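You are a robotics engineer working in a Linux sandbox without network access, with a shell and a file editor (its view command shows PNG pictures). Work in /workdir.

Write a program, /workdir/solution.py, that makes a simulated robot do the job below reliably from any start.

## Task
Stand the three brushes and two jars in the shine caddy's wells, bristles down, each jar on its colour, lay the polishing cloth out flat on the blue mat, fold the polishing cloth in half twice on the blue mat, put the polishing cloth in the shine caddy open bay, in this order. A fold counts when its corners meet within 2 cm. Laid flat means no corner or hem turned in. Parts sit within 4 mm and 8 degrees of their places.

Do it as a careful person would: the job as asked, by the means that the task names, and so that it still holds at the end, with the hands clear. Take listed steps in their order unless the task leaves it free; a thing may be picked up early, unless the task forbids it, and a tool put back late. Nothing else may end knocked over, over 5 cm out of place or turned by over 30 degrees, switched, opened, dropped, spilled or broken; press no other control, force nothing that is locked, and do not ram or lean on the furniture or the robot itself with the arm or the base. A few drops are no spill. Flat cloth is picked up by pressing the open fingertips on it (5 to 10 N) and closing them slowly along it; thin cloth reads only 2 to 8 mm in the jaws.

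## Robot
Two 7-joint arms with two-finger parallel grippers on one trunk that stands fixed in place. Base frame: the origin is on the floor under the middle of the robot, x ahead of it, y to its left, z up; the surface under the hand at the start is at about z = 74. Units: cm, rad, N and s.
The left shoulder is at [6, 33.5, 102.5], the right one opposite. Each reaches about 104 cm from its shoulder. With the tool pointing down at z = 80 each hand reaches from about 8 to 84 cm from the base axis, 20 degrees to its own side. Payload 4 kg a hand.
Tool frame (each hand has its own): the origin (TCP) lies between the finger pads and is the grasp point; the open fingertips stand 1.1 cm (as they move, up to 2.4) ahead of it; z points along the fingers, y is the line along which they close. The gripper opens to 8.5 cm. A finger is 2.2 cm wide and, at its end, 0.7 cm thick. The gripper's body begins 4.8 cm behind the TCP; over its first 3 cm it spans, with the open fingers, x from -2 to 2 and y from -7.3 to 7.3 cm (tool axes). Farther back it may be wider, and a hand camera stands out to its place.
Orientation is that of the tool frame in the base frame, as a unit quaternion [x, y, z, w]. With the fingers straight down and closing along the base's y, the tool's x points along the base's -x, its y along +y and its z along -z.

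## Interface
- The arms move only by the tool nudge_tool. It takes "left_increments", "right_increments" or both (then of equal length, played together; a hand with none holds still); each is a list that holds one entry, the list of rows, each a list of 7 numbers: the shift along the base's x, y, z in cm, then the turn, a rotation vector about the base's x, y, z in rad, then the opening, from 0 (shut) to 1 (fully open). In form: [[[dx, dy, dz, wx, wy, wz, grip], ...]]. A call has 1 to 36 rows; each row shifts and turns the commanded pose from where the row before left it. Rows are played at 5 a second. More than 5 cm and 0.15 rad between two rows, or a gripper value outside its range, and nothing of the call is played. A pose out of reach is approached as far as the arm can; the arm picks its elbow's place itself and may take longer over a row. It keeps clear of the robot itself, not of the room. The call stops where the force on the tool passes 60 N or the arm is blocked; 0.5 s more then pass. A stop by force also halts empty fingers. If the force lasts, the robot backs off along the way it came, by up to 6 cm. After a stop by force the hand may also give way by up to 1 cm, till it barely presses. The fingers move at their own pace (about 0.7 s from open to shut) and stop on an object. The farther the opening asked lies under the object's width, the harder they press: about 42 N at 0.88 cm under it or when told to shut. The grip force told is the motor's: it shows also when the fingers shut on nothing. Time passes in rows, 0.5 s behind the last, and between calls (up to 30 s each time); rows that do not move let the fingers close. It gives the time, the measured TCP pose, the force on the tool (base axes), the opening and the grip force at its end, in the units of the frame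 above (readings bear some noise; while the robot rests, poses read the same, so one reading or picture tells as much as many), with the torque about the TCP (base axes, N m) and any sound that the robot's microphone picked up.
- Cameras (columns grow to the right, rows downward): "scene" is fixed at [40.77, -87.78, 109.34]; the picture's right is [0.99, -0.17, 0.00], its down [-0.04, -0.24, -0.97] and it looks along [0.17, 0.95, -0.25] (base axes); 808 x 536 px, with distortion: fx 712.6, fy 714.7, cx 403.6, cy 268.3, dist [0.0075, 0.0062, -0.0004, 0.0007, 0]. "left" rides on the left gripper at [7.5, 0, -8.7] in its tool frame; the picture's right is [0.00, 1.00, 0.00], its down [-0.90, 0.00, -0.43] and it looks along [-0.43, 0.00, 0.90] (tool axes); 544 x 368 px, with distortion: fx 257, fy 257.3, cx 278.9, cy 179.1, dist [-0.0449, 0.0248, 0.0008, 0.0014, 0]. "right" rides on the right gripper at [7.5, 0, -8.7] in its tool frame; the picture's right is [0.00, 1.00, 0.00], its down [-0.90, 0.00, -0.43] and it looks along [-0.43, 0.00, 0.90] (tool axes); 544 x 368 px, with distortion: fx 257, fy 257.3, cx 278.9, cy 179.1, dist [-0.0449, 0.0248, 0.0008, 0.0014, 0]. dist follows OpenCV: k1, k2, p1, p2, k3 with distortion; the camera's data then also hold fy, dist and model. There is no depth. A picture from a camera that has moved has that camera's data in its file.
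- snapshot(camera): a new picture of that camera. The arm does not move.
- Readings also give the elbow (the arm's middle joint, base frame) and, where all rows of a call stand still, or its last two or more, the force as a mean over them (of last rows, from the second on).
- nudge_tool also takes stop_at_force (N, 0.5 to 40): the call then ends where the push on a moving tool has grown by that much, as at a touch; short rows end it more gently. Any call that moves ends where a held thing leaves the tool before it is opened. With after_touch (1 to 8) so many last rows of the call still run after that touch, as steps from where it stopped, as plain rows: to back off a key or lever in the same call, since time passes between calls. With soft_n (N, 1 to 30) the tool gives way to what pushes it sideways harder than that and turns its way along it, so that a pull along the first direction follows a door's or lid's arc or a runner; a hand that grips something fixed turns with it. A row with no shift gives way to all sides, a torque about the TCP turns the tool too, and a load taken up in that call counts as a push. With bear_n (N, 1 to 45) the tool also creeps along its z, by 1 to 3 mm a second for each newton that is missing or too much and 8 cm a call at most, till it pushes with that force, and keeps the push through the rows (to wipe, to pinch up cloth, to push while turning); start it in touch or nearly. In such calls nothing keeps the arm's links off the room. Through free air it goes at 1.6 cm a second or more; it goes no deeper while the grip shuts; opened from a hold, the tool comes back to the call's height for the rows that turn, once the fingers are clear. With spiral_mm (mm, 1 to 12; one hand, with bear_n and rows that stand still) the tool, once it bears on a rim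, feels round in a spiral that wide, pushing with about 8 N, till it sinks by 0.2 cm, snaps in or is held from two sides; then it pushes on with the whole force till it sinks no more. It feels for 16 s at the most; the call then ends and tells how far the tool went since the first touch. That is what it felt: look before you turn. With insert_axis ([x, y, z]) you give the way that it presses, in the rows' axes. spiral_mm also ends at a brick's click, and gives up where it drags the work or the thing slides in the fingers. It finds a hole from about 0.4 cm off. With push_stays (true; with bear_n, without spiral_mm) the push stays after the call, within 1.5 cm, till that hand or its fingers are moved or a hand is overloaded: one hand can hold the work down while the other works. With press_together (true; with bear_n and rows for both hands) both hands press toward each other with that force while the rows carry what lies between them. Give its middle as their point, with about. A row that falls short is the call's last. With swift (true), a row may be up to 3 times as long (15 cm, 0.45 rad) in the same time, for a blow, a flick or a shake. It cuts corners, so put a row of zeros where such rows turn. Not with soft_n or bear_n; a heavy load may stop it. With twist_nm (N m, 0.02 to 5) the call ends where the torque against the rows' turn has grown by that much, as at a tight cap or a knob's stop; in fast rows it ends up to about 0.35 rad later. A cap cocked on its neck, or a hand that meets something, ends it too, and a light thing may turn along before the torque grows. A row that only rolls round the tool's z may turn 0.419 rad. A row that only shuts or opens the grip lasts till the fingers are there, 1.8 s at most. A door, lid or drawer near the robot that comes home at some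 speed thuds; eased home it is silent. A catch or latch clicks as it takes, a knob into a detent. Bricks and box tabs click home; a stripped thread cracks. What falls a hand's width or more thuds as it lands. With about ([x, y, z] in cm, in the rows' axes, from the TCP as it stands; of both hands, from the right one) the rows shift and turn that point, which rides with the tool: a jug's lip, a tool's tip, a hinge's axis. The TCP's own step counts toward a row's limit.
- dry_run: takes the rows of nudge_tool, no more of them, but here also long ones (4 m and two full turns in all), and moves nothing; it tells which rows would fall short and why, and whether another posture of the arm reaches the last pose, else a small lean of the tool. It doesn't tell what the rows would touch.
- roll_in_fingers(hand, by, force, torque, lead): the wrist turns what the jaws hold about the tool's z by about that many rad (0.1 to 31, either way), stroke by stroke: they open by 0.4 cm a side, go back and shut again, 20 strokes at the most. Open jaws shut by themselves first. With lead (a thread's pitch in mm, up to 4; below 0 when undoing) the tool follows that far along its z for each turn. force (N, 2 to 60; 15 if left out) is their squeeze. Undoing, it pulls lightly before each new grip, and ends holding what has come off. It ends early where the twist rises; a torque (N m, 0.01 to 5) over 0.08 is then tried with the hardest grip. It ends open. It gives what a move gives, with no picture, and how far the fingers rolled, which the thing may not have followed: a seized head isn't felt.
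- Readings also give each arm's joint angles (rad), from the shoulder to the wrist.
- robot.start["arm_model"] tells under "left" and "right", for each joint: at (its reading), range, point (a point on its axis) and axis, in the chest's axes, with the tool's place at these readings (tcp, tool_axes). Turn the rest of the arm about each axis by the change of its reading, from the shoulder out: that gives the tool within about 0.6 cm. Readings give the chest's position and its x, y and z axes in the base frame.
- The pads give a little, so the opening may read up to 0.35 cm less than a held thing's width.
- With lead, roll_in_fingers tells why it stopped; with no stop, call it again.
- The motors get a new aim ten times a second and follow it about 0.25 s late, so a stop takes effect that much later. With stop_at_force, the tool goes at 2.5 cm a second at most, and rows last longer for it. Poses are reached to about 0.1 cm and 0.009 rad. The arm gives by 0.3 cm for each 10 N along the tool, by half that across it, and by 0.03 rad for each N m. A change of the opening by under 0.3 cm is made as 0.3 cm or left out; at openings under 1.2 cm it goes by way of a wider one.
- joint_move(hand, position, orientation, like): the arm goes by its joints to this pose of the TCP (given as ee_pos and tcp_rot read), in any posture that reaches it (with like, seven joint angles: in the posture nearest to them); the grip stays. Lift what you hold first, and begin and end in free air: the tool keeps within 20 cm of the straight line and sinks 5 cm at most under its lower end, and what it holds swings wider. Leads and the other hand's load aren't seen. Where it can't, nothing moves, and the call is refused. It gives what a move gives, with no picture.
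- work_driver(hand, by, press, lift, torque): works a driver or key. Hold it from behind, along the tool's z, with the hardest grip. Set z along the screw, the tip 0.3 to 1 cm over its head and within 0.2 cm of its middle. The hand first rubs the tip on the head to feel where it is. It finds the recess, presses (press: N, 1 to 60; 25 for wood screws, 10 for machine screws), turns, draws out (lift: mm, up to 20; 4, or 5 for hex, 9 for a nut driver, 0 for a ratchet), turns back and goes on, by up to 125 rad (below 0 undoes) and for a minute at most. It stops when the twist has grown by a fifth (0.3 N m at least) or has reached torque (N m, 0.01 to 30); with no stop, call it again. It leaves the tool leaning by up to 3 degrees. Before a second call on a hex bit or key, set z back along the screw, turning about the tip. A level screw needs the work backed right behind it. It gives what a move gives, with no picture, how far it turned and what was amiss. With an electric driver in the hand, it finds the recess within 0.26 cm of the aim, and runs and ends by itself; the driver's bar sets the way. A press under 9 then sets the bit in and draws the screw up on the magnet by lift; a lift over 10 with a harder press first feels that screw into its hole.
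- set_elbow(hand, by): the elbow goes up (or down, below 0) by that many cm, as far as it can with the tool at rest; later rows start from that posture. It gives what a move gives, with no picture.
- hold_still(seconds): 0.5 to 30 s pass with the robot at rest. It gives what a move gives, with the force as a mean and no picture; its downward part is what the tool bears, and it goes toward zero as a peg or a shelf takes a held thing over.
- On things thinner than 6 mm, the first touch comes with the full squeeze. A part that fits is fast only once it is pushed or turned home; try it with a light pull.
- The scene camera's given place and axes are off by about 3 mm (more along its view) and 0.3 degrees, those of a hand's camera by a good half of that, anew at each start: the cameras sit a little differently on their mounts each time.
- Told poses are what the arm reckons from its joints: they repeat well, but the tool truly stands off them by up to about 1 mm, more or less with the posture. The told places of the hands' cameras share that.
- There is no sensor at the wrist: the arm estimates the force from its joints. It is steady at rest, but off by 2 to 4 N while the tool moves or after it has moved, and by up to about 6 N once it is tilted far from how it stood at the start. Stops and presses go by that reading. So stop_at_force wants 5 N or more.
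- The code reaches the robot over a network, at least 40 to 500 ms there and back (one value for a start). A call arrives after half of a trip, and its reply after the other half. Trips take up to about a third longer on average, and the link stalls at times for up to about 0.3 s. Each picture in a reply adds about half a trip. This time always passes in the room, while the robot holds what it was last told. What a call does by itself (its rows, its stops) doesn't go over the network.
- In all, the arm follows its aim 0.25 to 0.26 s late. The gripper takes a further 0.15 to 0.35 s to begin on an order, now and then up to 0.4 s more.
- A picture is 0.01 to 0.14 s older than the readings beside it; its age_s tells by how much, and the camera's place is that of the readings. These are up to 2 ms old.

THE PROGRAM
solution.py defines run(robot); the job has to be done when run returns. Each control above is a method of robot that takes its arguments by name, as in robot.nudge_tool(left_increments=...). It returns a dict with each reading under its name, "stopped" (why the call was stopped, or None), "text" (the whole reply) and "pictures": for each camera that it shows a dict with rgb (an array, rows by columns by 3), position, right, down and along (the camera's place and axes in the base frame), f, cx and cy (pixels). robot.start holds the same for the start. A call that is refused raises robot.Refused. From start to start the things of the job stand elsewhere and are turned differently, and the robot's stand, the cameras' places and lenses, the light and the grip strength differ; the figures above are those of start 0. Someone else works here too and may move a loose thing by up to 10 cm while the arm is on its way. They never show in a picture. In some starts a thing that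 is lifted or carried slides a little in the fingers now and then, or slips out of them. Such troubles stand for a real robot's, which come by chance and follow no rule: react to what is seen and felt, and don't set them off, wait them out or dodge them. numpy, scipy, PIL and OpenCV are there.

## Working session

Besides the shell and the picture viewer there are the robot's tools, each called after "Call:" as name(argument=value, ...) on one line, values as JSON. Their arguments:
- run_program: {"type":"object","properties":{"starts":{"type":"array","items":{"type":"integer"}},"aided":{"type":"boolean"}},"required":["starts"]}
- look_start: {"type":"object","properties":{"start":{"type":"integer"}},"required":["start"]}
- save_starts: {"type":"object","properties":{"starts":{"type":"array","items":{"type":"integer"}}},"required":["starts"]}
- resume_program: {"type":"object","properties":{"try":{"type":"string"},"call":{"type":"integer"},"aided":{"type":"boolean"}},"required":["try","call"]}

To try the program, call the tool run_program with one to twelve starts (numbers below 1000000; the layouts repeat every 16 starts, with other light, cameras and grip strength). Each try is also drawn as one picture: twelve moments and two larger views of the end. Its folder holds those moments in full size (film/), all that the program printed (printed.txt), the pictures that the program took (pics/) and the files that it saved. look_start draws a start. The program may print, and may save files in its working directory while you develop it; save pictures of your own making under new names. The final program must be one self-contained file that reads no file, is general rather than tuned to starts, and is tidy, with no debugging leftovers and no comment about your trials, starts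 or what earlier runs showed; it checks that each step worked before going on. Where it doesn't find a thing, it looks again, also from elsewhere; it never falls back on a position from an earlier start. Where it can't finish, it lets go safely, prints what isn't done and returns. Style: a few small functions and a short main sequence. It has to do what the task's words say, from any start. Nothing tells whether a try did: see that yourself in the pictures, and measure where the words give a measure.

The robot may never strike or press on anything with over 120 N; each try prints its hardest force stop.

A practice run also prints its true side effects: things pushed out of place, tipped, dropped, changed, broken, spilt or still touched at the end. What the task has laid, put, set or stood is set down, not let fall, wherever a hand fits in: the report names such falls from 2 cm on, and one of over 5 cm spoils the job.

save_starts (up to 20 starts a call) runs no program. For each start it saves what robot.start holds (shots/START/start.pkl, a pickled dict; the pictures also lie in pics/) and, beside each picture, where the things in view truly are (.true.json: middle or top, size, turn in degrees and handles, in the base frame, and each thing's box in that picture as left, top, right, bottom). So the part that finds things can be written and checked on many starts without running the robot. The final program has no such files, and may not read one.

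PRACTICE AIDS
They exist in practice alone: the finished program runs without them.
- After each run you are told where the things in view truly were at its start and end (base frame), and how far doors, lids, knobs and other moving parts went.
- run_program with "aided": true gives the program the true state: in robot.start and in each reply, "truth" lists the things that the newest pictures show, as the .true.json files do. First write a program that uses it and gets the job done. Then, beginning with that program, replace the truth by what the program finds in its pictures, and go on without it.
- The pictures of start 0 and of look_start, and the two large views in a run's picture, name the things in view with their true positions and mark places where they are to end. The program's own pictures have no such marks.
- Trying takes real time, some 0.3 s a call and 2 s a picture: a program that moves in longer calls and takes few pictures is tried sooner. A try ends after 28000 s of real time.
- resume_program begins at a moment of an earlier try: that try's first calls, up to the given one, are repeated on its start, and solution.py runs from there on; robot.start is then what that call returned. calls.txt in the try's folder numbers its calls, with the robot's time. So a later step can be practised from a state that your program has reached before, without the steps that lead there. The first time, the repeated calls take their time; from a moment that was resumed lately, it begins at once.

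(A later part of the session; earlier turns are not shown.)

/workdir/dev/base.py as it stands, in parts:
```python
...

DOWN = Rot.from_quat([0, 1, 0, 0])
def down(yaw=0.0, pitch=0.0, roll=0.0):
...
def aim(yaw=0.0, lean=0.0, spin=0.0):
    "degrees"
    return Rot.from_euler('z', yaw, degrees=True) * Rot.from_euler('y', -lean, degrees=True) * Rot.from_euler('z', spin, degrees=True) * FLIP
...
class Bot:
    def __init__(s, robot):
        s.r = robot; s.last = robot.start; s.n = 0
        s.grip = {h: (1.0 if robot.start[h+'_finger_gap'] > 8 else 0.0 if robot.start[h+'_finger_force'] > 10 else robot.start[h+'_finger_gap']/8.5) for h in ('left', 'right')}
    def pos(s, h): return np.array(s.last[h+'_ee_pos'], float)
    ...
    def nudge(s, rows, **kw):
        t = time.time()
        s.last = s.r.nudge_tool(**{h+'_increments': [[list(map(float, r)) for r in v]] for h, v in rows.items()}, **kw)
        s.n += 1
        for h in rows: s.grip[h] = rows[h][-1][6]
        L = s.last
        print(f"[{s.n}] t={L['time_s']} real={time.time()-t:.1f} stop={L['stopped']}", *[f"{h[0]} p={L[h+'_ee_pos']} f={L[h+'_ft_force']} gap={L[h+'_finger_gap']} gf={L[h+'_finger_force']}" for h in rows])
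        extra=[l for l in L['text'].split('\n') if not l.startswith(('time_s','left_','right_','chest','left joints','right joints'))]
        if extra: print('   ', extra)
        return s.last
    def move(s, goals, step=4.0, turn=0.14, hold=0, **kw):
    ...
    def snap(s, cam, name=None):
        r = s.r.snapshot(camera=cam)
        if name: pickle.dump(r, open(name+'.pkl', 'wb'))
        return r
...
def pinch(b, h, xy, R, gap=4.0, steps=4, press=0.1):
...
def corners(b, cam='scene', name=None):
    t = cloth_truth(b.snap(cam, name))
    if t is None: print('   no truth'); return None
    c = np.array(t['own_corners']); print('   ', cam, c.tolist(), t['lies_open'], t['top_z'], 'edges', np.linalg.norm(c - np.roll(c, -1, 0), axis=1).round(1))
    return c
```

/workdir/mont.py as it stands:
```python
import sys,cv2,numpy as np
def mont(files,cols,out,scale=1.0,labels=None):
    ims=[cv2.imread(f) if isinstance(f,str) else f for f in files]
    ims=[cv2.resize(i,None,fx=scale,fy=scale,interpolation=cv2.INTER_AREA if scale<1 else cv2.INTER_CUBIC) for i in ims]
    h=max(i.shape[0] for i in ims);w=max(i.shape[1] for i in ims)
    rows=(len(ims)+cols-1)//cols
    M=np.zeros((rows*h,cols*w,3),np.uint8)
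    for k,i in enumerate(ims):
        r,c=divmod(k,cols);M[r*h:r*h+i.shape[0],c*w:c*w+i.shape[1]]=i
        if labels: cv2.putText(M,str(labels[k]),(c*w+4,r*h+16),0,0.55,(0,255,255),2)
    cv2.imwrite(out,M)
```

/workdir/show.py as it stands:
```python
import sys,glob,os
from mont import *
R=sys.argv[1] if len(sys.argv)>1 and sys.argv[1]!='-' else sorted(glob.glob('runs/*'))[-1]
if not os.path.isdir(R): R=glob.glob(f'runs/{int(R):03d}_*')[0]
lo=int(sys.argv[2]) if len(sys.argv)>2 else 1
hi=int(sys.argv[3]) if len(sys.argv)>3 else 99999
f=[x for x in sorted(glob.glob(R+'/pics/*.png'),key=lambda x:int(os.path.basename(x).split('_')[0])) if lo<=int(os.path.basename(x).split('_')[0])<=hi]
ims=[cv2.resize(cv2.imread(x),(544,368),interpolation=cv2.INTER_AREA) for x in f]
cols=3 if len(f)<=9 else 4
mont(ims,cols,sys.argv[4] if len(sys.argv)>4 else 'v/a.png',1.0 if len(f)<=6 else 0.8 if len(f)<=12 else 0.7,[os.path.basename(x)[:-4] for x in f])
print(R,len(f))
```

Call:
run_program(starts=[3,14], aided=true)

```text
start 3: the program ran to its end; ended at 45 s after 23 calls; force stops 0; side effects: polishing cloth is still touched; picture: runs/005_start3/film.png
truly, at the start (base frame, cm): black cream jar middle [65.2, -13.6, 76.9], turned 0.0 degrees; brown cream jar middle [57.4, -13.6, 76.9], turned 0.0 degrees; dauber brush middle [71.8, -13.3, 78.7], turned -90.0 degrees; dauber brush middle [71.8, -21.3, 78.7], turned -90.0 degrees; shine brush middle [61.2, -21.3, 76.8], turned 0.0 degrees; polishing cloth middle [71.5, 10.3, 76.3], its own corners [[63.7, 17.2, 74.2], [62.8, 7.3, 74.3], [78.8, 11.3, 74.2], [73.8, 19.6, 74.5]], 27% lying open; blue mat top [70.8, 13.0, 74.1], turned -90.0 degrees; shine caddy open bay top [64.3, -17.3, 74.8],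 turned 0.0 degrees; navy cream jar middle [57.3, 36.3, 76.1], turned -90.0 degrees; thumb nut middle [55.8, -31.2, 74.7], turned -90.0 degrees; spacer middle [55.8, -36.8, 75.7], turned -90.0 degrees; suede brush middle [68.3, 36.3, 76.0], turned -2.0 degrees; thumb nut middle [62.0, -31.2, 74.7], turned -90.0 degrees; spacer middle [62.0, -36.8, 75.7], turned -90.0 degrees; thumb nut middle [68.2, -31.2, 74.7], turned -90.0 degrees; spacer middle [68.2, -36.8, 75.7], turned -90.0 degrees
truly, at the end (base frame, cm): black cream jar middle [65.2, -13.6, 76.9], turned 0.0 degrees; brown cream jar middle [57.4, -13.6, 76.9], turned 0.0 degrees; dauber brush middle [71.8, -13.3, 78.7], turned -90.0 degrees; dauber brush middle [71.8, -21.3, 78.7], turned -90.0 degrees; shine brush middle [61.2, -21.3, 76.8], turned 0.0 degrees; polishing cloth middle [67.1, 28.5, 91.2], its own corners [[63.1, 33.6, 101.5], [72.6, 28.7, 79.4], [66.1, 23.9, 74.2], [72.4, 32.6, 92.3]], 10% lying open; blue mat top [70.8, 13.0, 74.1], turned -90.0 degrees; suede brush middle [68.3, 36.3, 76.0], turned -2.0 degrees; navy cream jar middle [57.3, 36.3, 76.1], turned -90.0 degrees; shine caddy middle [71.0, -17.3, 75.4], turned 0.0 degrees; lace box middle [81.0, 36.3, 75.3], turned 2.0 degrees; brown carton right wall middle [67.3, 50.5, 74.5], turned to 2.0 degrees (shut 90.0, open 0.0); brown carton right bottom flap middle [58.3, 50.5, 74.5], turned to -0.0 degrees (shut 90.0, open 0.0); shiny stud middle [95.4, 14.8, 90.8], turned -90.0 degrees; brown carton back wall middle [67.3, 54.0, 75.2], turned to 178.0 degrees (shut 90.0, open 0.0); brown carton right top flap middle [76.3, 50.5, 74.5], turned to -0.0 degrees (shut 90.0, open 0.0)
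truly, parts that move: brown carton right wall turns from 90 (shut) to 0 (open) degrees: 2 at the start, 2 to 2 on the way, 2 at the end; brown carton right bottom flap turns from 90 (shut) to 0 (open) degrees: -0 at the start, -0 to -0 on the way, -0 at the end; brown carton back wall turns from 90 (shut) to 0 (open) degrees: 178 at the start, 178 to 178 on the way, 178 at the end; brown carton right top flap turns from 90 (shut) to 0 (open) degrees: -0 at the start, -0 to -0 on the way, -0 at the end; brown carton back bottom flap turns from 90 (shut) to 0 (open) degrees: 0 at the start, 0 to 0 on the way, 0 at the end
 l p=[66.05, 15.93, 84.33] f=[-0.7, -1.5, -0.8] gap=4.03 gf=0.1
[4] t=8.7 real=1.4 stop=None l p=[66.15, 15.92, 77.62] f=[1.7, -0.5, -0.4] gap=4.03 gf=0.0
[5] t=10.7 real=4.0 stop=stopped in row 6 (left hand): the force on the tool changed by as much as was asked; the commanded pose now lies on the row's line, as far along as the tool got l p=[66.16, 15.87, 76.65] f=[-0.3, -0.2, 1.9] gap=4.03 gf=0.1
    ["stopped in row 6 (left hand): the force on the tool changed by as much as was asked; the commanded pose now lies on the row's line, as far along as the tool got"]
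   touch dz 0.2789639857475237
[6] t=18.3 real=14.6 stop=None l p=[66.01, 15.83, 76.84] f=[0.9, -0.2, -0.8] gap=0.23 gf=3.5
[7] t=22.1 real=11.1 stop=None l p=[68.04, 7.07, 117.97] f=[-0.8, -2.2, -1.3] gap=0.23 gf=4.3
    scene [[64.6, 7.0, 114.3], [74.3, 9.3, 92.3], [72.4, 3.2, 85.2], [73.9, 11.0, 105.6]] 0.09 120.6 edges [24.2  9.6 21.9 13.3]
[8] t=25.8 real=11.8 stop=None l p=[63.91, 30.96, 95.01] f=[2.0, -0.4, 0.6] gap=0.23 gf=4.5
[9] t=28.2 real=7.2 stop=None r p=[64.0, 5.1, 92.04] f=[0.4, 0.6, -1.2] gap=8.53 gf=0.0
    right [[60.6, 33.3, 92.3], [72.2, 22.6, 74.2], [67.5, 12.9, 74.4], [70.6, 30.7, 81.3]] 0.17 97.6 edges [24.  10.8 19.3 15.1]
    scene [[60.6, 33.3, 92.3], [72.2, 22.6, 74.2], [67.5, 12.9, 74.4], [70.5, 30.7, 81.3]] 0.17 97.6 edges [24.  10.8 19.3 15. ]
[10] t=31.8 real=8.3 stop=None r p=[66.42, 13.61, 85.62] f=[2.0, 0.9, 1.3] gap=4.0 gf=0.0
    ['right hand out of reach, approached as far as the arm can: row 7 (row 7: joint 4 at its end (1 is at the shoulder); short by 0.7 cm and 0.052 rad)']
[11] t=33.6 real=4.6 stop=None r p=[66.31, 13.94, 83.83] f=[1.1, 1.4, 1.6] gap=4.0 gf=0.1
    ['right hand out of reach, approached as far as the arm can: row 1 (row 1: joint 4 at its end (1 is at the shoulder); short by 1.0 cm and 0.017 rad)']
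[12] t=36.6 real=7.4 stop=None r p=[66.28, 14.28, 81.39] f=[1.9, 1.1, 0.2] gap=4.0 gf=0.1
    ['right hand out of reach, approached as far as the arm can: row 9 (row 9: joint 4 at its end (1 is at the shoulder); short by 0.4 cm and 0.017 rad)']
   touch dz 5.018963985747519
[13] t=39.2 real=7.6 stop=None r p=[66.27, 14.25, 81.63] f=[1.5, 0.9, 0.4] gap=0.0 gf=25.9
[14] t=43.4 real=12.3 stop=None l p=[66.0, 32.06, 105.03] f=[-2.5, -3.7, -1.7] gap=0.23 gf=4.2 r p=[66.05, -6.03, 104.95] f=[1.0, 2.6, -1.5] gap=0.0 gf=26.3
    scene [[63.1, 33.6, 101.5], [72.5, 28.7, 79.4], [66.1, 23.9, 74.2], [72.4, 32.6, 92.3]] 0.1 107.6 edges [24.5  9.5 21.  13.1]

start 14: the program ran to its end; ended at 49 s after 23 calls; force stops 0; side effects: polishing cloth is still touched; picture: runs/005_start14/film.png
truly, at the start (base frame, cm): black cream jar middle [65.2, -23.6, 76.9], turned 0.0 degrees; brown cream jar middle [57.4, -23.6, 76.9], turned 0.0 degrees; dauber brush middle [71.8, -23.3, 78.7], turned -90.0 degrees; dauber brush middle [71.8, -31.3, 78.7], turned -90.0 degrees; shine brush middle [61.2, -31.3, 76.8], turned 0.0 degrees; polishing cloth middle [82.4, -5.2, 76.0], its own corners [[74.1, 2.2, 74.2], [73.9, -7.5, 74.2], [92.7, -7.5, 74.2], [85.6, 5.3, 75.2]], 31% lying open; blue mat top [70.8, 3.0, 74.1], turned -90.0 degrees; shine caddy open bay top [64.3, -27.3, 74.8], turned 0.0 degrees; thumb nut middle [55.8, -41.2, 74.7], turned -90.0 degrees; thumb nut middle [62.0, -41.2, 74.7], turned -90.0 degrees; spacer middle [55.8, -46.8, 75.7], turned -90.0 degrees; spacer middle [62.0, -46.8, 75.7], turned -90.0 degrees; navy cream jar middle [57.3, 26.3, 76.1], turned -90.0 degrees; thumb nut middle [68.2, -41.2, 74.7], turned -90.0 degrees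; spacer middle [68.2, -46.8, 75.7], turned -90.0 degrees; shine caddy middle [71.0, -27.3, 75.4], turned 0.0 degrees
truly, at the end (base frame, cm): black cream jar middle [65.2, -23.6, 76.9], turned 0.0 degrees; brown cream jar middle [57.4, -23.6, 76.9], turned 0.0 degrees; dauber brush middle [71.8, -23.3, 78.7], turned -90.0 degrees; dauber brush middle [71.8, -31.3, 78.7], turned -90.0 degrees; shine brush middle [61.2, -31.3, 76.8], turned 0.0 degrees; polishing cloth middle [67.1, 2.3, 100.7], its own corners [[64.3, 23.1, 100.9], [66.9, -0.8, 87.3], [64.8, -17.3, 98.7], [67.5, 5.0, 91.7]], 12% lying open; blue mat top [70.8, 3.0, 74.1], turned -90.0 degrees; suede brush middle [68.3, 26.3, 76.0], turned -2.0 degrees; navy cream jar middle [57.3, 26.3, 76.1], turned -90.0 degrees; shine caddy middle [71.0, -27.3, 75.4], turned 0.0 degrees; lace box middle [81.0, 26.3, 75.3], turned 2.0 degrees; brown carton right wall middle [67.3, 40.5, 74.5], turned to 2.0 degrees (shut 90.0, open 0.0); shiny stud middle [95.4, 4.8, 90.8], turned -90.0 degrees; brown carton right bottom flap middle [58.3, 40.5, 74.5], turned to -0.0 degrees (shut 90.0, open 0.0); brown carton back wall middle [67.3, 44.0, 75.2], turned to 178.0 degrees (shut 90.0, open 0.0); brown carton right top flap middle [76.3, 40.5, 74.5], turned to -0.0 degrees (shut 90.0, open 0.0)
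truly, parts that move: brown carton back wall turns from 90 (shut) to 0 (open) degrees: 178 at the start, 178 to 178 on the way, 178 at the end; brown carton back bottom flap turns from 90 (shut) to 0 (open) degrees: 0 at the start, 0 to 0 on the way, 0 at the end; brown carton back top flap turns from 90 (shut) to 0 (open) degrees: 0 at the start, 0 to 0 on the way, 0 at the end; brown carton right wall turns from 90 (shut) to 0 (open) degrees: 2 at the start, 2 to 2 on the way, 2 at the end; brown carton right bottom flap turns from 90 (shut) to 0 (open) degrees: -0 at the start, -0 to -0 on the way, -0 at the end; brown carton right top flap turns from 90 (shut) to 0 (open) degrees: -0 at the start, -0 to -0 on the way, -0 at the end
=[54.97, -32.01, 100.0] f=[2.2, 0.2, 0.8] gap=8.52 gf=0.1 l p=[70.0, 1.06, 91.92] f=[0.7, 2.1, -1.1] gap=8.52 gf=0.1
[3] t=6.7 real=1.4 stop=None l p=[76.4, 0.83, 84.39] f=[1.6, -1.1, -1.8] gap=4.0 gf=0.1
[4] t=7.7 real=1.2 stop=None l p=[76.53, 0.89, 77.6] f=[0.8, 1.6, -2.0] gap=4.0 gf=0.0
[5] t=9.5 real=3.5 stop=stopped in row 6 (left hand): the force on the tool changed by as much as was asked; the commanded pose now lies on the row's line, as far along as the tool got l p=[76.56, 0.93, 76.63] f=[1.1, 1.4, -0.8] gap=4.0 gf=0.0
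    ["stopped in row 6 (left hand): the force on the tool changed by as much as was asked; the commanded pose now lies on the row's line, as far along as the tool got"]
   touch dz 0.25896398574751345
[6] t=24.1 real=27.3 stop=None l p=[76.51, 0.92, 76.86] f=[1.4, 2.6, -2.5] gap=0.29 gf=7.7
[7] t=27.4 real=10.1 stop=None l p=[67.98, -3.02, 117.93] f=[2.1, 3.1, -1.3] gap=0.29 gf=8.0
    scene [[65.8, -2.3, 113.9], [75.3, -1.3, 92.3], [74.3, -8.3, 85.1], [76.6, -0.3, 100.9]] 0.1 118.8 edges [23.6 10.1 17.9 17. ]
[8] t=30.5 real=9.4 stop=None l p=[64.04, 21.01, 94.98] f=[2.9, 5.1, -3.9] gap=0.29 gf=8.2
[9] t=32.6 real=5.7 stop=None r p=[63.97, -4.94, 91.91] f=[0.8, -1.2, 0.0] gap=8.52 gf=0.0
    right [[62.0, 23.6, 91.6], [70.1, 12.9, 74.2], [68.6, -1.3, 74.2], [70.2, 23.8, 77.1]] 0.23 95.2 edges [22.  14.3 25.3 16.7]
    scene [[62.0, 23.6, 91.6], [70.1, 12.9, 74.2], [68.6, -1.3, 74.2], [70.2, 23.8, 77.1]] 0.23 95.2 edges [22.  14.3 25.3 16.7]
[10] t=35.0 real=5.6 stop=None r p=[68.08, 1.36, 84.41] f=[1.5, 0.8, -0.5] gap=4.04 gf=0.1
[11] t=36.0 real=2.6 stop=None r p=[68.1, 1.37, 77.64] f=[1.1, -0.4, 1.2] gap=4.04 gf=0.1
[12] t=37.9 real=4.6 stop=stopped in row 6 (right hand): the force on the tool changed by as much as was asked; the commanded pose now lies on the row's line, as far along as the tool got r p=[68.1, 1.34, 76.76] f=[1.5, -0.5, 1.5] gap=4.04 gf=0.6
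    ["stopped in row 6 (right hand): the force on the tool changed by as much as was asked; the commanded pose now lies on the row's line, as far along as the tool got"]
   touch dz 0.3889639857475231
[13] t=45.3 real=17.2 stop=None r p=[68.0, 1.36, 77.09] f=[2.1, 0.6, 3.1] gap=0.24 gf=35.3
[14] t=48.6 real=9.1 stop=None l p=[65.98, 21.5, 105.07] f=[0.9, -6.0, -2.7] gap=0.29 gf=8.3 r p=[65.92, -15.63, 104.92] f=[3.2, 7.2, -1.6] gap=0.24 gf=34.8
    scene [[64.3, 23.1, 100.9], [66.9, -0.8, 87.3], [64.8, -17.3, 98.7], [67.5, 5.0, 91.7]] 0.12 105.7 edges [27.6 20.2 23.5 20.6]
```

```bash
cd /workdir; for R in $(ls -d runs/* | tail -2); do cat $R/printed.txt | grep -v '^    \["stop' | cut -c1-260; done; python3 show.py 5 1 999 v/a.png; python3 show.py 6 1 999 v/b.png
```

```text
[1] t=3.2 real=2.4 stop=None l p=[53.36, 9.75, 99.13] f=[-0.9, 0.5, -2.3] gap=8.52 gf=0.0 r p=[53.55, -32.64, 98.63] f=[0.6, 0.6, -1.0] gap=8.52 gf=0.0
[2] t=5.0 real=1.2 stop=None r p=[54.97, -32.01, 100.0] f=[2.2, 0.2, 0.8] gap=8.52 gf=0.1 l p=[70.0, 1.06, 91.92] f=[0.7, 2.1, -1.1] gap=8.52 gf=0.1
[3] t=6.7 real=1.4 stop=None l p=[76.4, 0.83, 84.39] f=[1.6, -1.1, -1.8] gap=4.0 gf=0.1
[4] t=7.7 real=1.2 stop=None l p=[76.53, 0.89, 77.6] f=[0.8, 1.6, -2.0] gap=4.0 gf=0.0
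[5] t=9.5 real=3.5 stop=stopped in row 6 (left hand): the force on the tool changed by as much as was asked; the commanded pose now lies on the row's line, as far along as the tool got l p=[76.56, 0.93, 76.63] f=[1.1, 1.4, -0.8] gap=4.0 gf=0.0
   touch dz 0.25896398574751345
[6] t=24.1 real=27.3 stop=None l p=[76.51, 0.92, 76.86] f=[1.4, 2.6, -2.5] gap=0.29 gf=7.7
[7] t=27.4 real=10.1 stop=None l p=[67.98, -3.02, 117.93] f=[2.1, 3.1, -1.3] gap=0.29 gf=8.0
    scene [[65.8, -2.3, 113.9], [75.3, -1.3, 92.3], [74.3, -8.3, 85.1], [76.6, -0.3, 100.9]] 0.1 118.8 edges [23.6 10.1 17.9 17. ]
[8] t=30.5 real=9.4 stop=None l p=[64.04, 21.01, 94.98] f=[2.9, 5.1, -3.9] gap=0.29 gf=8.2
[9] t=32.6 real=5.7 stop=None r p=[63.97, -4.94, 91.91] f=[0.8, -1.2, 0.0] gap=8.52 gf=0.0
    right [[62.0, 23.6, 91.6], [70.1, 12.9, 74.2], [68.6, -1.3, 74.2], [70.2, 23.8, 77.1]] 0.23 95.2 edges [22.  14.3 25.3 16.7]
    scene [[62.0, 23.6, 91.6], [70.1, 12.9, 74.2], [68.6, -1.3, 74.2], [70.2, 23.8, 77.1]] 0.23 95.2 edges [22.  14.3 25.3 16.7]
[10] t=35.0 real=5.6 stop=None r p=[68.08, 1.36, 84.41] f=[1.5, 0.8, -0.5] gap=4.04 gf=0.1
[11] t=36.0 real=2.6 stop=None r p=[68.1, 1.37, 77.64] f=[1.1, -0.4, 1.2] gap=4.04 gf=0.1
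[12] t=37.9 real=4.6 stop=stopped in row 6 (right hand): the force on the tool changed by as much as was asked; the commanded pose now lies on the row's line, as far along as the tool got r p=[68.1, 1.34, 76.76] f=[1.5, -0.5, 1.5] gap=4.04 gf=0.6
   touch dz 0.3889639857475231
[13] t=45.3 real=17.2 stop=None r p=[68.0, 1.36, 77.09] f=[2.1, 0.6, 3.1] gap=0.24 gf=35.3
[14] t=48.6 real=9.1 stop=None l p=[65.98, 21.5, 105.07] f=[0.9, -6.0, -2.7] gap=0.29 gf=8.3 r p=[65.92, -15.63, 104.92] f=[3.2, 7.2, -1.6] gap=0.24 gf=34.8
    scene [[64.3, 23.1, 100.9], [66.9, -0.8, 87.3], [64.8, -17.3, 98.7], [67.5, 5.0, 91.7]] 0.12 105.7 edges [27.6 20.2 23.5 20.6]
[1] t=3.2 real=2.6 stop=None l p=[50.17, 20.96, 99.6] f=[0.2, 0.2, 0.8] gap=8.53 gf=0.1 r p=[49.46, -22.32, 104.58] f=[0.7, 0.1, 0.8] gap=8.53 gf=0.1
[2] t=5.2 real=1.5 stop=None r p=[54.99, -22.09, 99.96] f=[-0.2, 1.7, -0.4] gap=8.53 gf=0.1 l p=[69.97, 11.07, 92.01] f=[0.1, -2.2, -1.2] gap=8.53 gf=0.0
[3] t=7.5 real=1.2 stop=None l p=[66.05, 15.93, 84.33] f=[-0.7, -1.5, -0.8] gap=4.03 gf=0.1
[4] t=8.7 real=1.4 stop=None l p=[66.15, 15.92, 77.62] f=[1.7, -0.5, -0.4] gap=4.03 gf=0.0
[5] t=10.7 real=4.0 stop=stopped in row 6 (left hand): the force on the tool changed by as much as was asked; the commanded pose now lies on the row's line, as far along as the tool got l p=[66.16, 15.87, 76.65] f=[-0.3, -0.2, 1.9] gap=4.03 gf=0.1
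   touch dz 0.2789639857475237
[6] t=18.3 real=14.6 stop=None l p=[66.01, 15.83, 76.84] f=[0.9, -0.2, -0.8] gap=0.23 gf=3.5
[7] t=22.1 real=11.1 stop=None l p=[68.04, 7.07, 117.97] f=[-0.8, -2.2, -1.3] gap=0.23 gf=4.3
    scene [[64.6, 7.0, 114.3], [74.3, 9.3, 92.3], [72.4, 3.2, 85.2], [73.9, 11.0, 105.6]] 0.09 120.6 edges [24.2  9.6 21.9 13.3]
[8] t=25.8 real=11.8 stop=None l p=[63.91, 30.96, 95.01] f=[2.0, -0.4, 0.6] gap=0.23 gf=4.5
[9] t=28.2 real=7.2 stop=None r p=[64.0, 5.1, 92.04] f=[0.4, 0.6, -1.2] gap=8.53 gf=0.0
    right [[60.6, 33.3, 92.3], [72.2, 22.6, 74.2], [67.5, 12.9, 74.4], [70.6, 30.7, 81.3]] 0.17 97.6 edges [24.  10.8 19.3 15.1]
    scene [[60.6, 33.3, 92.3], [72.2, 22.6, 74.2], [67.5, 12.9, 74.4], [70.5, 30.7, 81.3]] 0.17 97.6 edges [24.  10.8 19.3 15. ]
[10] t=31.8 real=8.3 stop=None r p=[66.42, 13.61, 85.62] f=[2.0, 0.9, 1.3] gap=4.0 gf=0.0
    ['right hand out of reach, approached as far as the arm can: row 7 (row 7: joint 4 at its end (1 is at the shoulder); short by 0.7 cm and 0.052 rad)']
[11] t=33.6 real=4.6 stop=None r p=[66.31, 13.94, 83.83] f=[1.1, 1.4, 1.6] gap=4.0 gf=0.1
    ['right hand out of reach, approached as far as the arm can: row 1 (row 1: joint 4 at its end (1 is at the shoulder); short by 1.0 cm and 0.017 rad)']
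[12] t=36.6 real=7.4 stop=None r p=[66.28, 14.28, 81.39] f=[1.9, 1.1, 0.2] gap=4.0 gf=0.1
    ['right hand out of reach, approached as far as the arm can: row 9 (row 9: joint 4 at its end (1 is at the shoulder); short by 0.4 cm and 0.017 rad)']
   touch dz 5.018963985747519
[13] t=39.2 real=7.6 stop=None r p=[66.27, 14.25, 81.63] f=[1.5, 0.9, 0.4] gap=0.0 gf=25.9
[14] t=43.4 real=12.3 stop=None l p=[66.0, 32.06, 105.03] f=[-2.5, -3.7, -1.7] gap=0.23 gf=4.2 r p=[66.05, -6.03, 104.95] f=[1.0, 2.6, -1.5] gap=0.0 gf=26.3
    scene [[63.1, 33.6, 101.5], [72.5, 28.7, 79.4], [66.1, 23.9, 74.2], [72.4, 32.6, 92.3]] 0.1 107.6 edges [24.5  9.5 21.  13.1]
runs/005_start14 9Traceback (most recent call last):
  File "/workdir/show.py", line 4, in <module>
    if not os.path.isdir(R): R=glob.glob(f'runs/{int(R):03d}_*')[0]
                               ~~~~~~~~~~~~~~~~~~~~~~~~~~~~~~~~~^^^
IndexError: list index out of range
```

```bash
cd /workdir; python3 show.py runs/005_start14 1 999 v/a.png
```

```text
runs/005_start14 9
```

View /workdir/v/a.png

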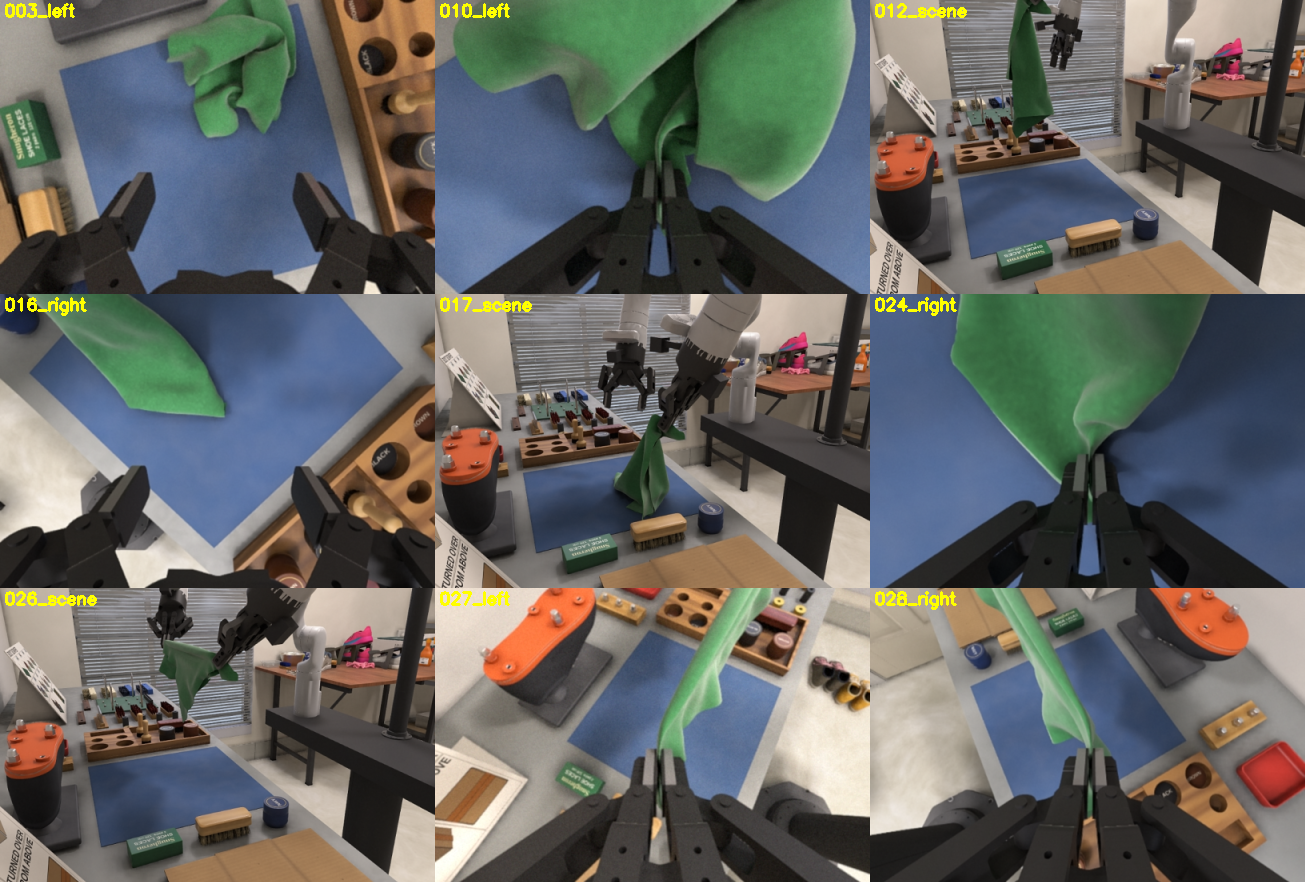

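```bash
cd /workdir; python3 - <<'E'
s=open('dev/base.py').read()
s=s.replace("DOWN = Rot","""_log = open('log.txt', 'w')
def print(*a):
    _log.write(' '.join(map(str, a)) + '\\n'); _log.flush()
DOWN = Rot""",1)
s=s.replace("stop={L['stopped']}","{'STOP' if L['stopped'] else ''}").replace("if extra: print('   ', extra)","extra=[e[:150] for e in extra if 'as much as was asked' not in e]\n        if extra: print('   ', extra)")
s=s.replace("0.0 if robot.start[h+'_finger_force'] > 10","0.0 if robot.start[h+'_finger_gap'] < 1")
s=s.replace("s.r = robot; s.last = robot.start; s.n = 0","s.r = robot; s.n = 0\n        if 'left_ee_pos' not in robot.start: robot.start = robot.hold_still(seconds=0.5)\n        s.last = robot.start")
open('dev/base.py','w').write(s)
E
cat > dev/e1.py <<'E'
def run(robot):
    b = Bot(robot)
    b.nudge({'left':[[0]*6+[0]]*2}); 
    b.move({'left': ([78,21,94],aim(-45,45),0),'right': ([78,-15.5,94],aim(45,45),0)},step=3,hold=2)
    corners(b)
    b.move({'left': ([58,20.5,82],aim(-45,30),0),'right': ([58,-15,82],aim(45,30),0)},step=2,hold=2)
    corners(b)
    b.move({'left': ([58,19,78],None,0)})
    b.move({'left': (None,None,0.5)},hold=2)
    b.move({'left': ([66,8,100],aim(-15,25),1)})
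    corners(b,'left')
E
cat dev/base.py dev/e1.py > solution.py
```

```text
(no output)
```

Call:
resume_program(try="005_start14", call=23, aided=true)

```text
start 14: the program ran to its end; ended at 61 s after 9 calls; force stops 0; side effects: polishing cloth is still touched; picture: runs/006_start14/film.png
truly, at the start (base frame, cm): black cream jar middle [65.2, -23.6, 76.9], turned 0.0 degrees; brown cream jar middle [57.4, -23.6, 76.9], turned 0.0 degrees; dauber brush middle [71.8, -23.3, 78.7], turned -90.0 degrees; dauber brush middle [71.8, -31.3, 78.7], turned -90.0 degrees; shine brush middle [61.2, -31.3, 76.8], turned 0.0 degrees; polishing cloth middle [82.4, -5.2, 76.0], its own corners [[74.1, 2.2, 74.2], [73.9, -7.5, 74.2], [92.7, -7.5, 74.2], [85.6, 5.3, 75.2]], 31% lying open; blue mat top [70.8, 3.0, 74.1], turned -90.0 degrees; shine caddy open bay top [64.3, -27.3, 74.8], turned 0.0 degrees; thumb nut middle [55.8, -41.2, 74.7], turned -90.0 degrees; thumb nut middle [62.0, -41.2, 74.7], turned -90.0 degrees; spacer middle [55.8, -46.8, 75.7], turned -90.0 degrees; spacer middle [62.0, -46.8, 75.7], turned -90.0 degrees; navy cream jar middle [57.3, 26.3, 76.1], turned -90.0 degrees; thumb nut middle [68.2, -41.2, 74.7], turned -90.0 degrees; spacer middle [68.2, -46.8, 75.7], turned -90.0 degrees; shine caddy middle [71.0, -27.3, 75.4], turned 0.0 degrees
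truly, at the end (base frame, cm): black cream jar middle [65.2, -23.6, 76.9], turned 0.0 degrees; brown cream jar middle [57.4, -23.6, 76.9], turned 0.0 degrees; dauber brush middle [71.8, -23.3, 78.7], turned -90.0 degrees; dauber brush middle [71.8, -31.3, 78.7], turned -90.0 degrees; shine brush middle [61.2, -31.3, 76.8], turned 0.0 degrees; polishing cloth middle [61.2, -1.0, 75.5], its own corners [[62.3, 18.3, 74.6], [73.6, -1.4, 74.2], [55.9, -18.1, 76.0], [68.5, 4.2, 74.2]], 40% lying open; blue mat top [70.8, 3.0, 74.1], turned -90.0 degrees; shine caddy open bay top [64.3, -27.3, 74.8], turned 0.0 degrees; shine caddy middle [71.0, -27.3, 75.4], turned 0.0 degrees; suede brush middle [68.3, 26.3, 76.0], turned -2.0 degrees; shiny stud middle [95.4, 4.8, 90.8], turned -90.0 degrees; thumb nut middle [74.4, -41.2, 74.7], turned -90.0 degrees; navy cream jar middle [57.3, 26.3, 76.1], turned -90.0 degrees; spacer middle [55.8, -46.8, 75.7], turned -90.0 degrees; spacer middle [62.0, -46.8, 75.7], turned -90.0 degrees; spacer middle [68.2, -46.8, 75.7], turned -90.0 degrees
truly, parts that move: brown carton right wall turns from 90 (shut) to 0 (open) degrees: 2 at the start, 2 to 2 on the way, 2 at the end; brown carton right bottom flap turns from 90 (shut) to 0 (open) degrees: -0 at the start, -0 to -0 on the way, -0 at the end; brown carton back wall turns from 90 (shut) to 0 (open) degrees: 178 at the start, 178 to 178 on the way, 178 at the end; brown carton back bottom flap turns from 90 (shut) to 0 (open) degrees: 0 at the start, 0 to 0 on the way, 0 at the end
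```

```bash
cd /workdir; R=$(ls -d runs/* | tail -1); cat $R/log.txt; python3 show.py $R 29
```

```text
[1] t=49.9 real=2.4  l p=[65.95, 21.49, 105.07] f=[0.8, -6.4, -2.9] gap=0.29 gf=9.0
[2] t=52.1 real=6.2  l p=[77.97, 20.87, 94.09] f=[1.3, -4.5, -2.2] gap=0.29 gf=9.1 r p=[78.01, -15.36, 94.01] f=[3.0, 6.4, -1.9] gap=0.24 gf=34.9
    scene [[75.9, 22.0, 90.0], [80.5, -1.1, 76.4], [76.8, -16.8, 87.8], [80.7, 4.8, 81.0]] 0.13 94.8 edges [27.2 19.8 23.  20. ]
[3] t=55.6 real=9.1  l p=[58.14, 20.69, 81.95] f=[1.5, -4.1, 0.9] gap=0.29 gf=8.6 r p=[58.01, -15.23, 82.04] f=[3.0, 7.8, -2.1] gap=0.24 gf=35.2
    scene [[55.4, 22.4, 78.6], [73.4, -0.7, 74.2], [55.8, -17.8, 76.4], [69.1, 5.3, 74.2]] 0.32 81.9 edges [29.6 24.6 26.7 22.3]
[4] t=56.7 real=2.6  l p=[58.1, 19.24, 78.03] f=[0.5, -0.3, 0.2] gap=0.29 gf=8.5
[5] t=58.4 real=4.2  l p=[57.99, 19.46, 77.89] f=[1.0, 2.2, -0.1] gap=4.28 gf=0.0
[6] t=60.8 real=5.6  l p=[65.98, 7.95, 100.07] f=[0.7, 1.4, -2.6] gap=8.52 gf=0.0
    left [[62.3, 18.3, 74.6], [73.6, -1.4, 74.2], [55.9, -18.1, 76.0], [68.5, 4.2, 74.2]] 0.4 82.1 edges [22.7 24.4 25.7 15.4]
runs/006_start14 4
```

View /workdir/v/a.png

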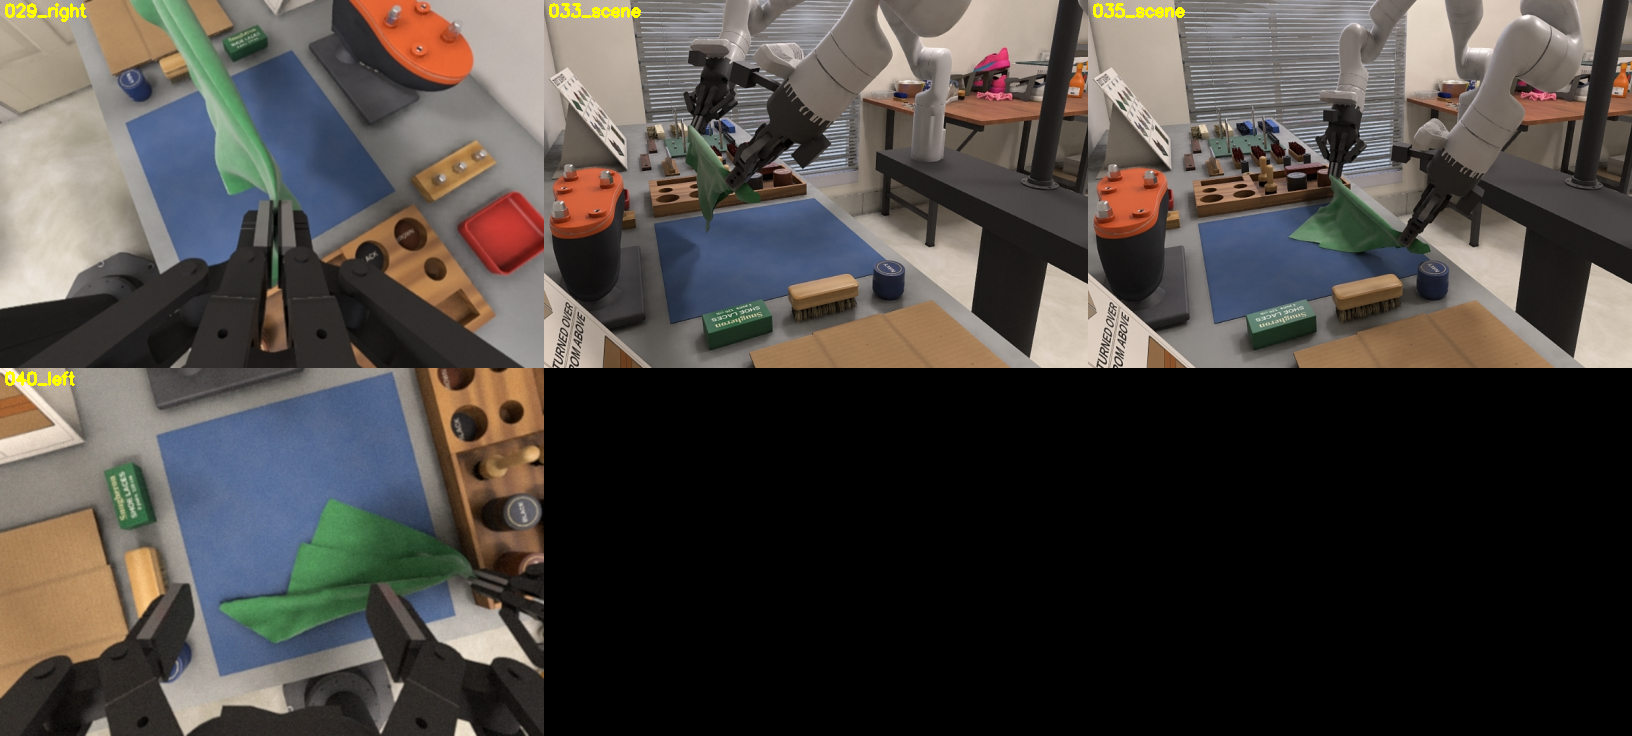

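```bash
cd /workdir; cat > dev/e1.py <<'E'
def run(robot):
    b = Bot(robot)
    c = corners(b,'left')
    b.move({'right': ([55,-17,83],aim(45,30),0)})
    c = corners(b,'left')
    pinch(b,'left',c[1,:2]+[-2.0,0],aim(0,16),gap=4.0,steps=1)
    print(b.last['text'])
    b.snap('left')
    b.move({'left': ([70,14,110],aim(-30,35),0),'right': ([70,-8,110],aim(30,35),0)},step=3,hold=2)
    corners(b)
    b.move({'left': ([70,18,110],None,0),'right': ([70,-12,110],None,0)},stop_at_force=5,step=0.3)
    corners(b)
    w=(b.pos('left')-b.pos('right'))[1]/2-0.3
    b.move({'left': ([84,3+w,104],aim(-30,45),0),'right': ([84,3-w,104],aim(30,45),0)},step=3,hold=2)
    corners(b)
    b.move({'left': ([57,3+w,78],aim(-30,30),0),'right': ([57,3-w,78],aim(30,30),0)},step=2,hold=2)
    corners(b)
    b.move({'left': (None,None,0.5),'right': (None,None,0.5)},hold=2)
    b.move({'left': (b.pos('left')+[-3,0,6],None,0.5),'right': (b.pos('right')+[-3,0,6],None,0.5)})
    b.move({'left': ([66,5,102],aim(0,25),1),'right': ([55,-30,100],aim(0,25),1)})
    corners(b,'left')
E
cat dev/base.py dev/e1.py > solution.py; tail -2 runs/006_start14/calls.txt
```

```text
31 60.8 s nudge_tool
32 60.9 s snapshot
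```

Call:
resume_program(try="006_start14", call=31, aided=true)

```text
start 14: the program ran to its end; ended at 87 s after 20 calls; force stops 0; side effects: none; picture: runs/007_start14/film.png
truly, at the start (base frame, cm): black cream jar middle [65.2, -23.6, 76.9], turned 0.0 degrees; brown cream jar middle [57.4, -23.6, 76.9], turned 0.0 degrees; dauber brush middle [71.8, -23.3, 78.7], turned -90.0 degrees; dauber brush middle [71.8, -31.3, 78.7], turned -90.0 degrees; shine brush middle [61.2, -31.3, 76.8], turned 0.0 degrees; polishing cloth middle [82.4, -5.2, 76.0], its own corners [[74.1, 2.2, 74.2], [73.9, -7.5, 74.2], [92.7, -7.5, 74.2], [85.6, 5.3, 75.2]], 31% lying open; blue mat top [70.8, 3.0, 74.1], turned -90.0 degrees; shine caddy open bay top [64.3, -27.3, 74.8], turned 0.0 degrees; thumb nut middle [55.8, -41.2, 74.7], turned -90.0 degrees; thumb nut middle [62.0, -41.2, 74.7], turned -90.0 degrees; spacer middle [55.8, -46.8, 75.7], turned -90.0 degrees; spacer middle [62.0, -46.8, 75.7], turned -90.0 degrees; navy cream jar middle [57.3, 26.3, 76.1], turned -90.0 degrees; thumb nut middle [68.2, -41.2, 74.7], turned -90.0 degrees; spacer middle [68.2, -46.8, 75.7], turned -90.0 degrees; shine caddy middle [71.0, -27.3, 75.4], turned 0.0 degrees
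truly, at the end (base frame, cm): black cream jar middle [65.2, -23.6, 76.9], turned 0.0 degrees; brown cream jar middle [57.4, -23.6, 76.9], turned 0.0 degrees; dauber brush middle [71.8, -23.3, 78.7], turned -90.0 degrees; dauber brush middle [71.8, -31.3, 78.7], turned -90.0 degrees; shine brush middle [61.2, -31.3, 76.8], turned 0.0 degrees; polishing cloth middle [63.0, 1.3, 74.8], its own corners [[82.7, 2.2, 74.7], [57.0, 14.2, 76.7], [60.6, -8.8, 74.3], [67.3, 3.8, 74.5]], 44% lying open; blue mat top [70.8, 3.0, 74.1], turned -90.0 degrees; shine caddy open bay top [64.3, -27.3, 74.8], turned 0.0 degrees; thumb nut middle [55.8, -41.2, 74.7], turned -90.0 degrees; thumb nut middle [62.0, -41.2, 74.7], turned -90.0 degrees; spacer middle [55.8, -46.8, 75.7], turned -90.0 degrees; spacer middle [62.0, -46.8, 75.7], turned -90.0 degrees; thumb nut middle [68.2, -41.2, 74.7], turned -90.0 degrees; shine caddy middle [71.0, -27.3, 75.4], turned 0.0 degrees; shiny stud middle [95.4, 4.8, 90.8], turned -90.0 degrees; spacer middle [68.2, -46.8, 75.7], turned -90.0 degrees
truly, parts that move: brown carton right wall turns from 90 (shut) to 0 (open) degrees: 2 at the start, 2 to 2 on the way, 2 at the end; brown carton right bottom flap turns from 90 (shut) to 0 (open) degrees: -0 at the start, -0 to -0 on the way, -0 at the end; brown carton back wall turns from 90 (shut) to 0 (open) degrees: 178 at the start, 178 to 178 on the way, 178 at the end; brown carton right top flap turns from 90 (shut) to 0 (open) degrees: -0 at the start, -0 to -0 on the way, -0 at the end; brown carton back bottom flap turns from 90 (shut) to 0 (open) degrees: 0 at the start, 0 to 0 on the way, 0 at the end
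```

```bash
cd /workdir; R=$(ls -d runs/* | tail -1); cat $R/log.txt | grep -v -e '^right_' -e '^chest' -e '^left_'; python3 show.py $R 41
```

```text
    left [[62.3, 18.3, 74.6], [73.6, -1.4, 74.2], [55.9, -18.1, 76.0], [68.5, 4.2, 74.2]] 0.4 82.1 edges [22.7 24.4 25.7 15.4]
[1] t=61.7 real=2.6  r p=[54.92, -16.99, 82.98] f=[2.8, 0.9, -0.4] gap=0.24 gf=34.8
    left [[62.5, 16.8, 74.6], [72.4, -4.5, 74.2], [52.3, -18.4, 76.7], [67.9, 1.8, 74.2]] 0.39 83.1 edges [23.5 24.6 25.6 15.9]
[2] t=63.6 real=5.0  l p=[71.01, -4.39, 84.45] f=[0.8, 4.7, -1.7] gap=4.0 gf=0.0
[3] t=64.7 real=3.0  l p=[70.72, -4.64, 77.67] f=[0.9, 1.4, -2.6] gap=4.0 gf=0.0
[4] t=66.5 real=3.8 STOP l p=[70.86, -4.61, 76.63] f=[0.7, 1.7, -1.6] gap=4.0 gf=0.1
   touch dz 0.19650776949835347
[5] t=68.2 real=4.8  l p=[70.72, -4.55, 76.89] f=[0.5, 1.6, -2.5] gap=0.24 gf=6.5
time_s: 68.2
left joints allow a turn about the tool's z of: [3.84, -2.793]
[6] t=71.9 real=10.1  l p=[70.02, 13.96, 109.96] f=[1.8, 1.0, -1.2] gap=0.24 gf=5.8 r p=[69.99, -7.94, 110.0] f=[3.8, 1.3, -1.8] gap=0.24 gf=34.5
    scene [[71.7, 2.3, 80.2], [71.6, 12.5, 107.6], [69.0, -8.3, 103.3], [70.5, 3.5, 93.2]] 0.11 110.5 edges [29.2 21.4 15.6 13.1]
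[7] t=73.6 real=4.4 STOP l p=[69.94, 14.38, 109.95] f=[1.0, -1.7, 0.6] gap=0.24 gf=6.6 r p=[69.97, -8.34, 110.06] f=[3.1, 4.6, -0.9] gap=0.24 gf=34.7
    scene [[70.7, 3.0, 81.0], [71.7, 13.0, 107.6], [68.4, -8.1, 103.7], [69.3, 3.9, 94.0]] 0.11 110.6 edges [28.4 21.7 15.5 13.1]
[8] t=75.9 real=5.5  l p=[84.03, 14.22, 103.96] f=[-1.2, 0.7, -0.6] gap=0.24 gf=6.3 r p=[84.05, -8.2, 104.0] f=[3.7, 1.0, -1.4] gap=0.24 gf=34.7
    scene [[83.6, 2.0, 74.4], [86.1, 12.7, 102.0], [83.9, -8.2, 97.2], [84.0, 3.4, 87.3]] 0.11 104.9 edges [29.7 21.6 15.3 13. ]
[9] t=80.8 real=13.1  l p=[57.07, 14.01, 77.98] f=[2.5, 0.9, 0.5] gap=0.24 gf=6.2 r p=[57.08, -8.02, 77.98] f=[2.7, 3.0, -2.1] gap=0.24 gf=35.1
    scene [[82.7, 2.2, 74.8], [58.5, 12.7, 75.4], [59.2, -8.7, 74.2], [67.3, 3.8, 74.5]] 0.38 78.2 edges [26.4 21.4 14.9 15.5]
[10] t=82.7 real=4.0  l p=[57.1, 14.07, 77.99] f=[1.9, 2.3, 0.8] gap=4.24 gf=0.0 r p=[57.1, -8.09, 77.94] f=[1.7, 1.6, -2.1] gap=4.24 gf=0.0
[11] t=83.6 real=2.3  l p=[54.03, 14.08, 84.01] f=[0.4, 2.0, -1.1] gap=4.24 gf=0.0 r p=[54.11, -8.03, 84.0] f=[2.0, 2.3, 0.5] gap=4.24 gf=0.0
[12] t=86.8 real=2.5  l p=[66.01, 4.95, 102.1] f=[1.1, 1.9, -0.3] gap=8.47 gf=0.1 r p=[55.04, -29.96, 99.94] f=[0.6, 0.1, -1.2] gap=8.52 gf=0.1
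    left [[82.7, 2.2, 74.7], [57.0, 14.2, 76.7], [60.6, -8.8, 74.3], [67.3, 3.8, 74.5]] 0.44 76.9 edges [28.4 23.4 14.3 15.5]
runs/007_start14 8
```

View /workdir/v/a.png

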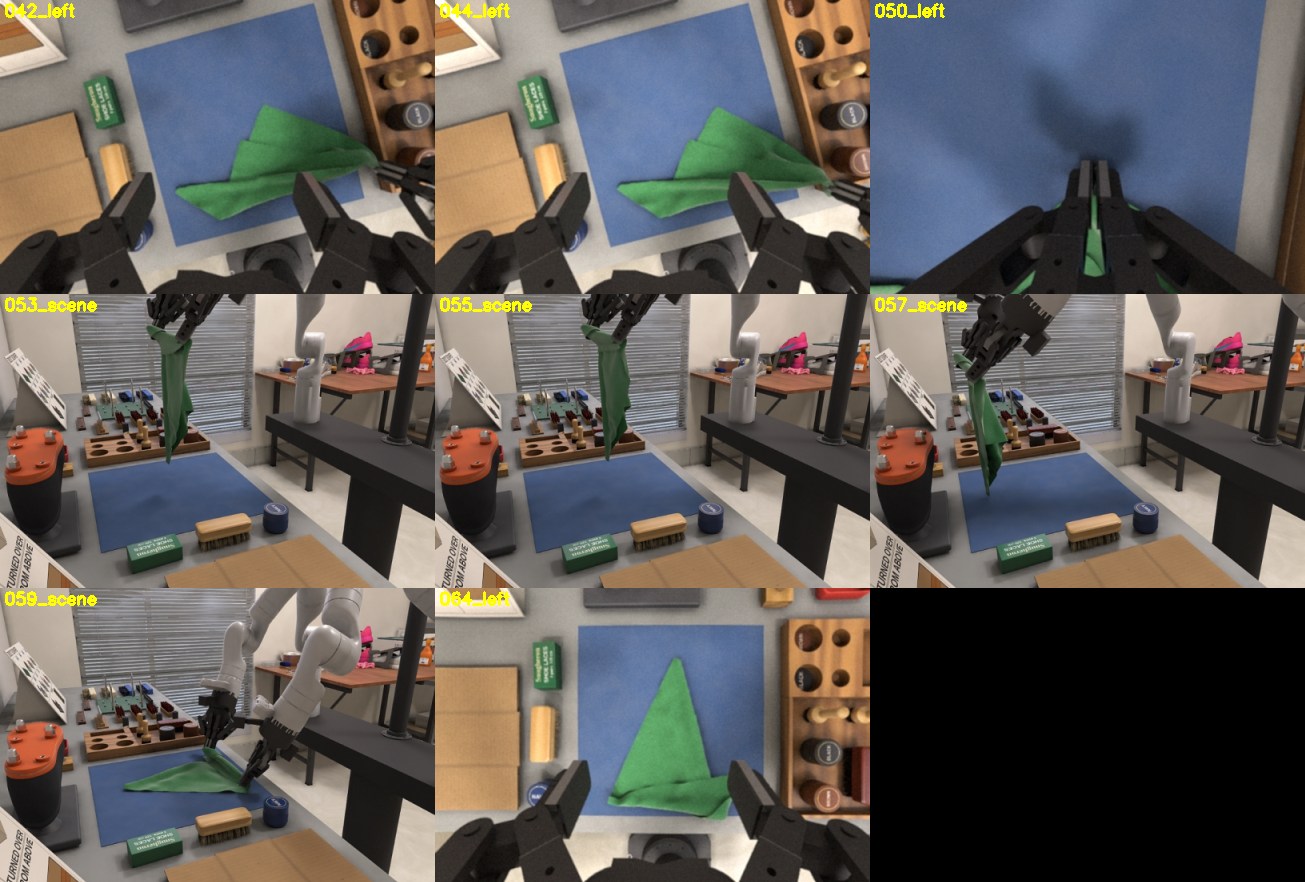

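```bash
cd /workdir; python3 -c "
from mont import *
a=cv2.imread('runs/005_start14/pics/016_right.png')[0:184,60:332]
b=cv2.imread('runs/005_start14/pics/024_right.png')[60:244,150:422]
c=cv2.imread('runs/007_start14/pics/064_left.png')[130:314,160:432]
d=cv2.imread('runs/007_start14/pics/044_left.png')[110:294,210:482]
mont([a,b,c,d],2,'v/a.png',2.6)
"
```

```text
(no output)
```

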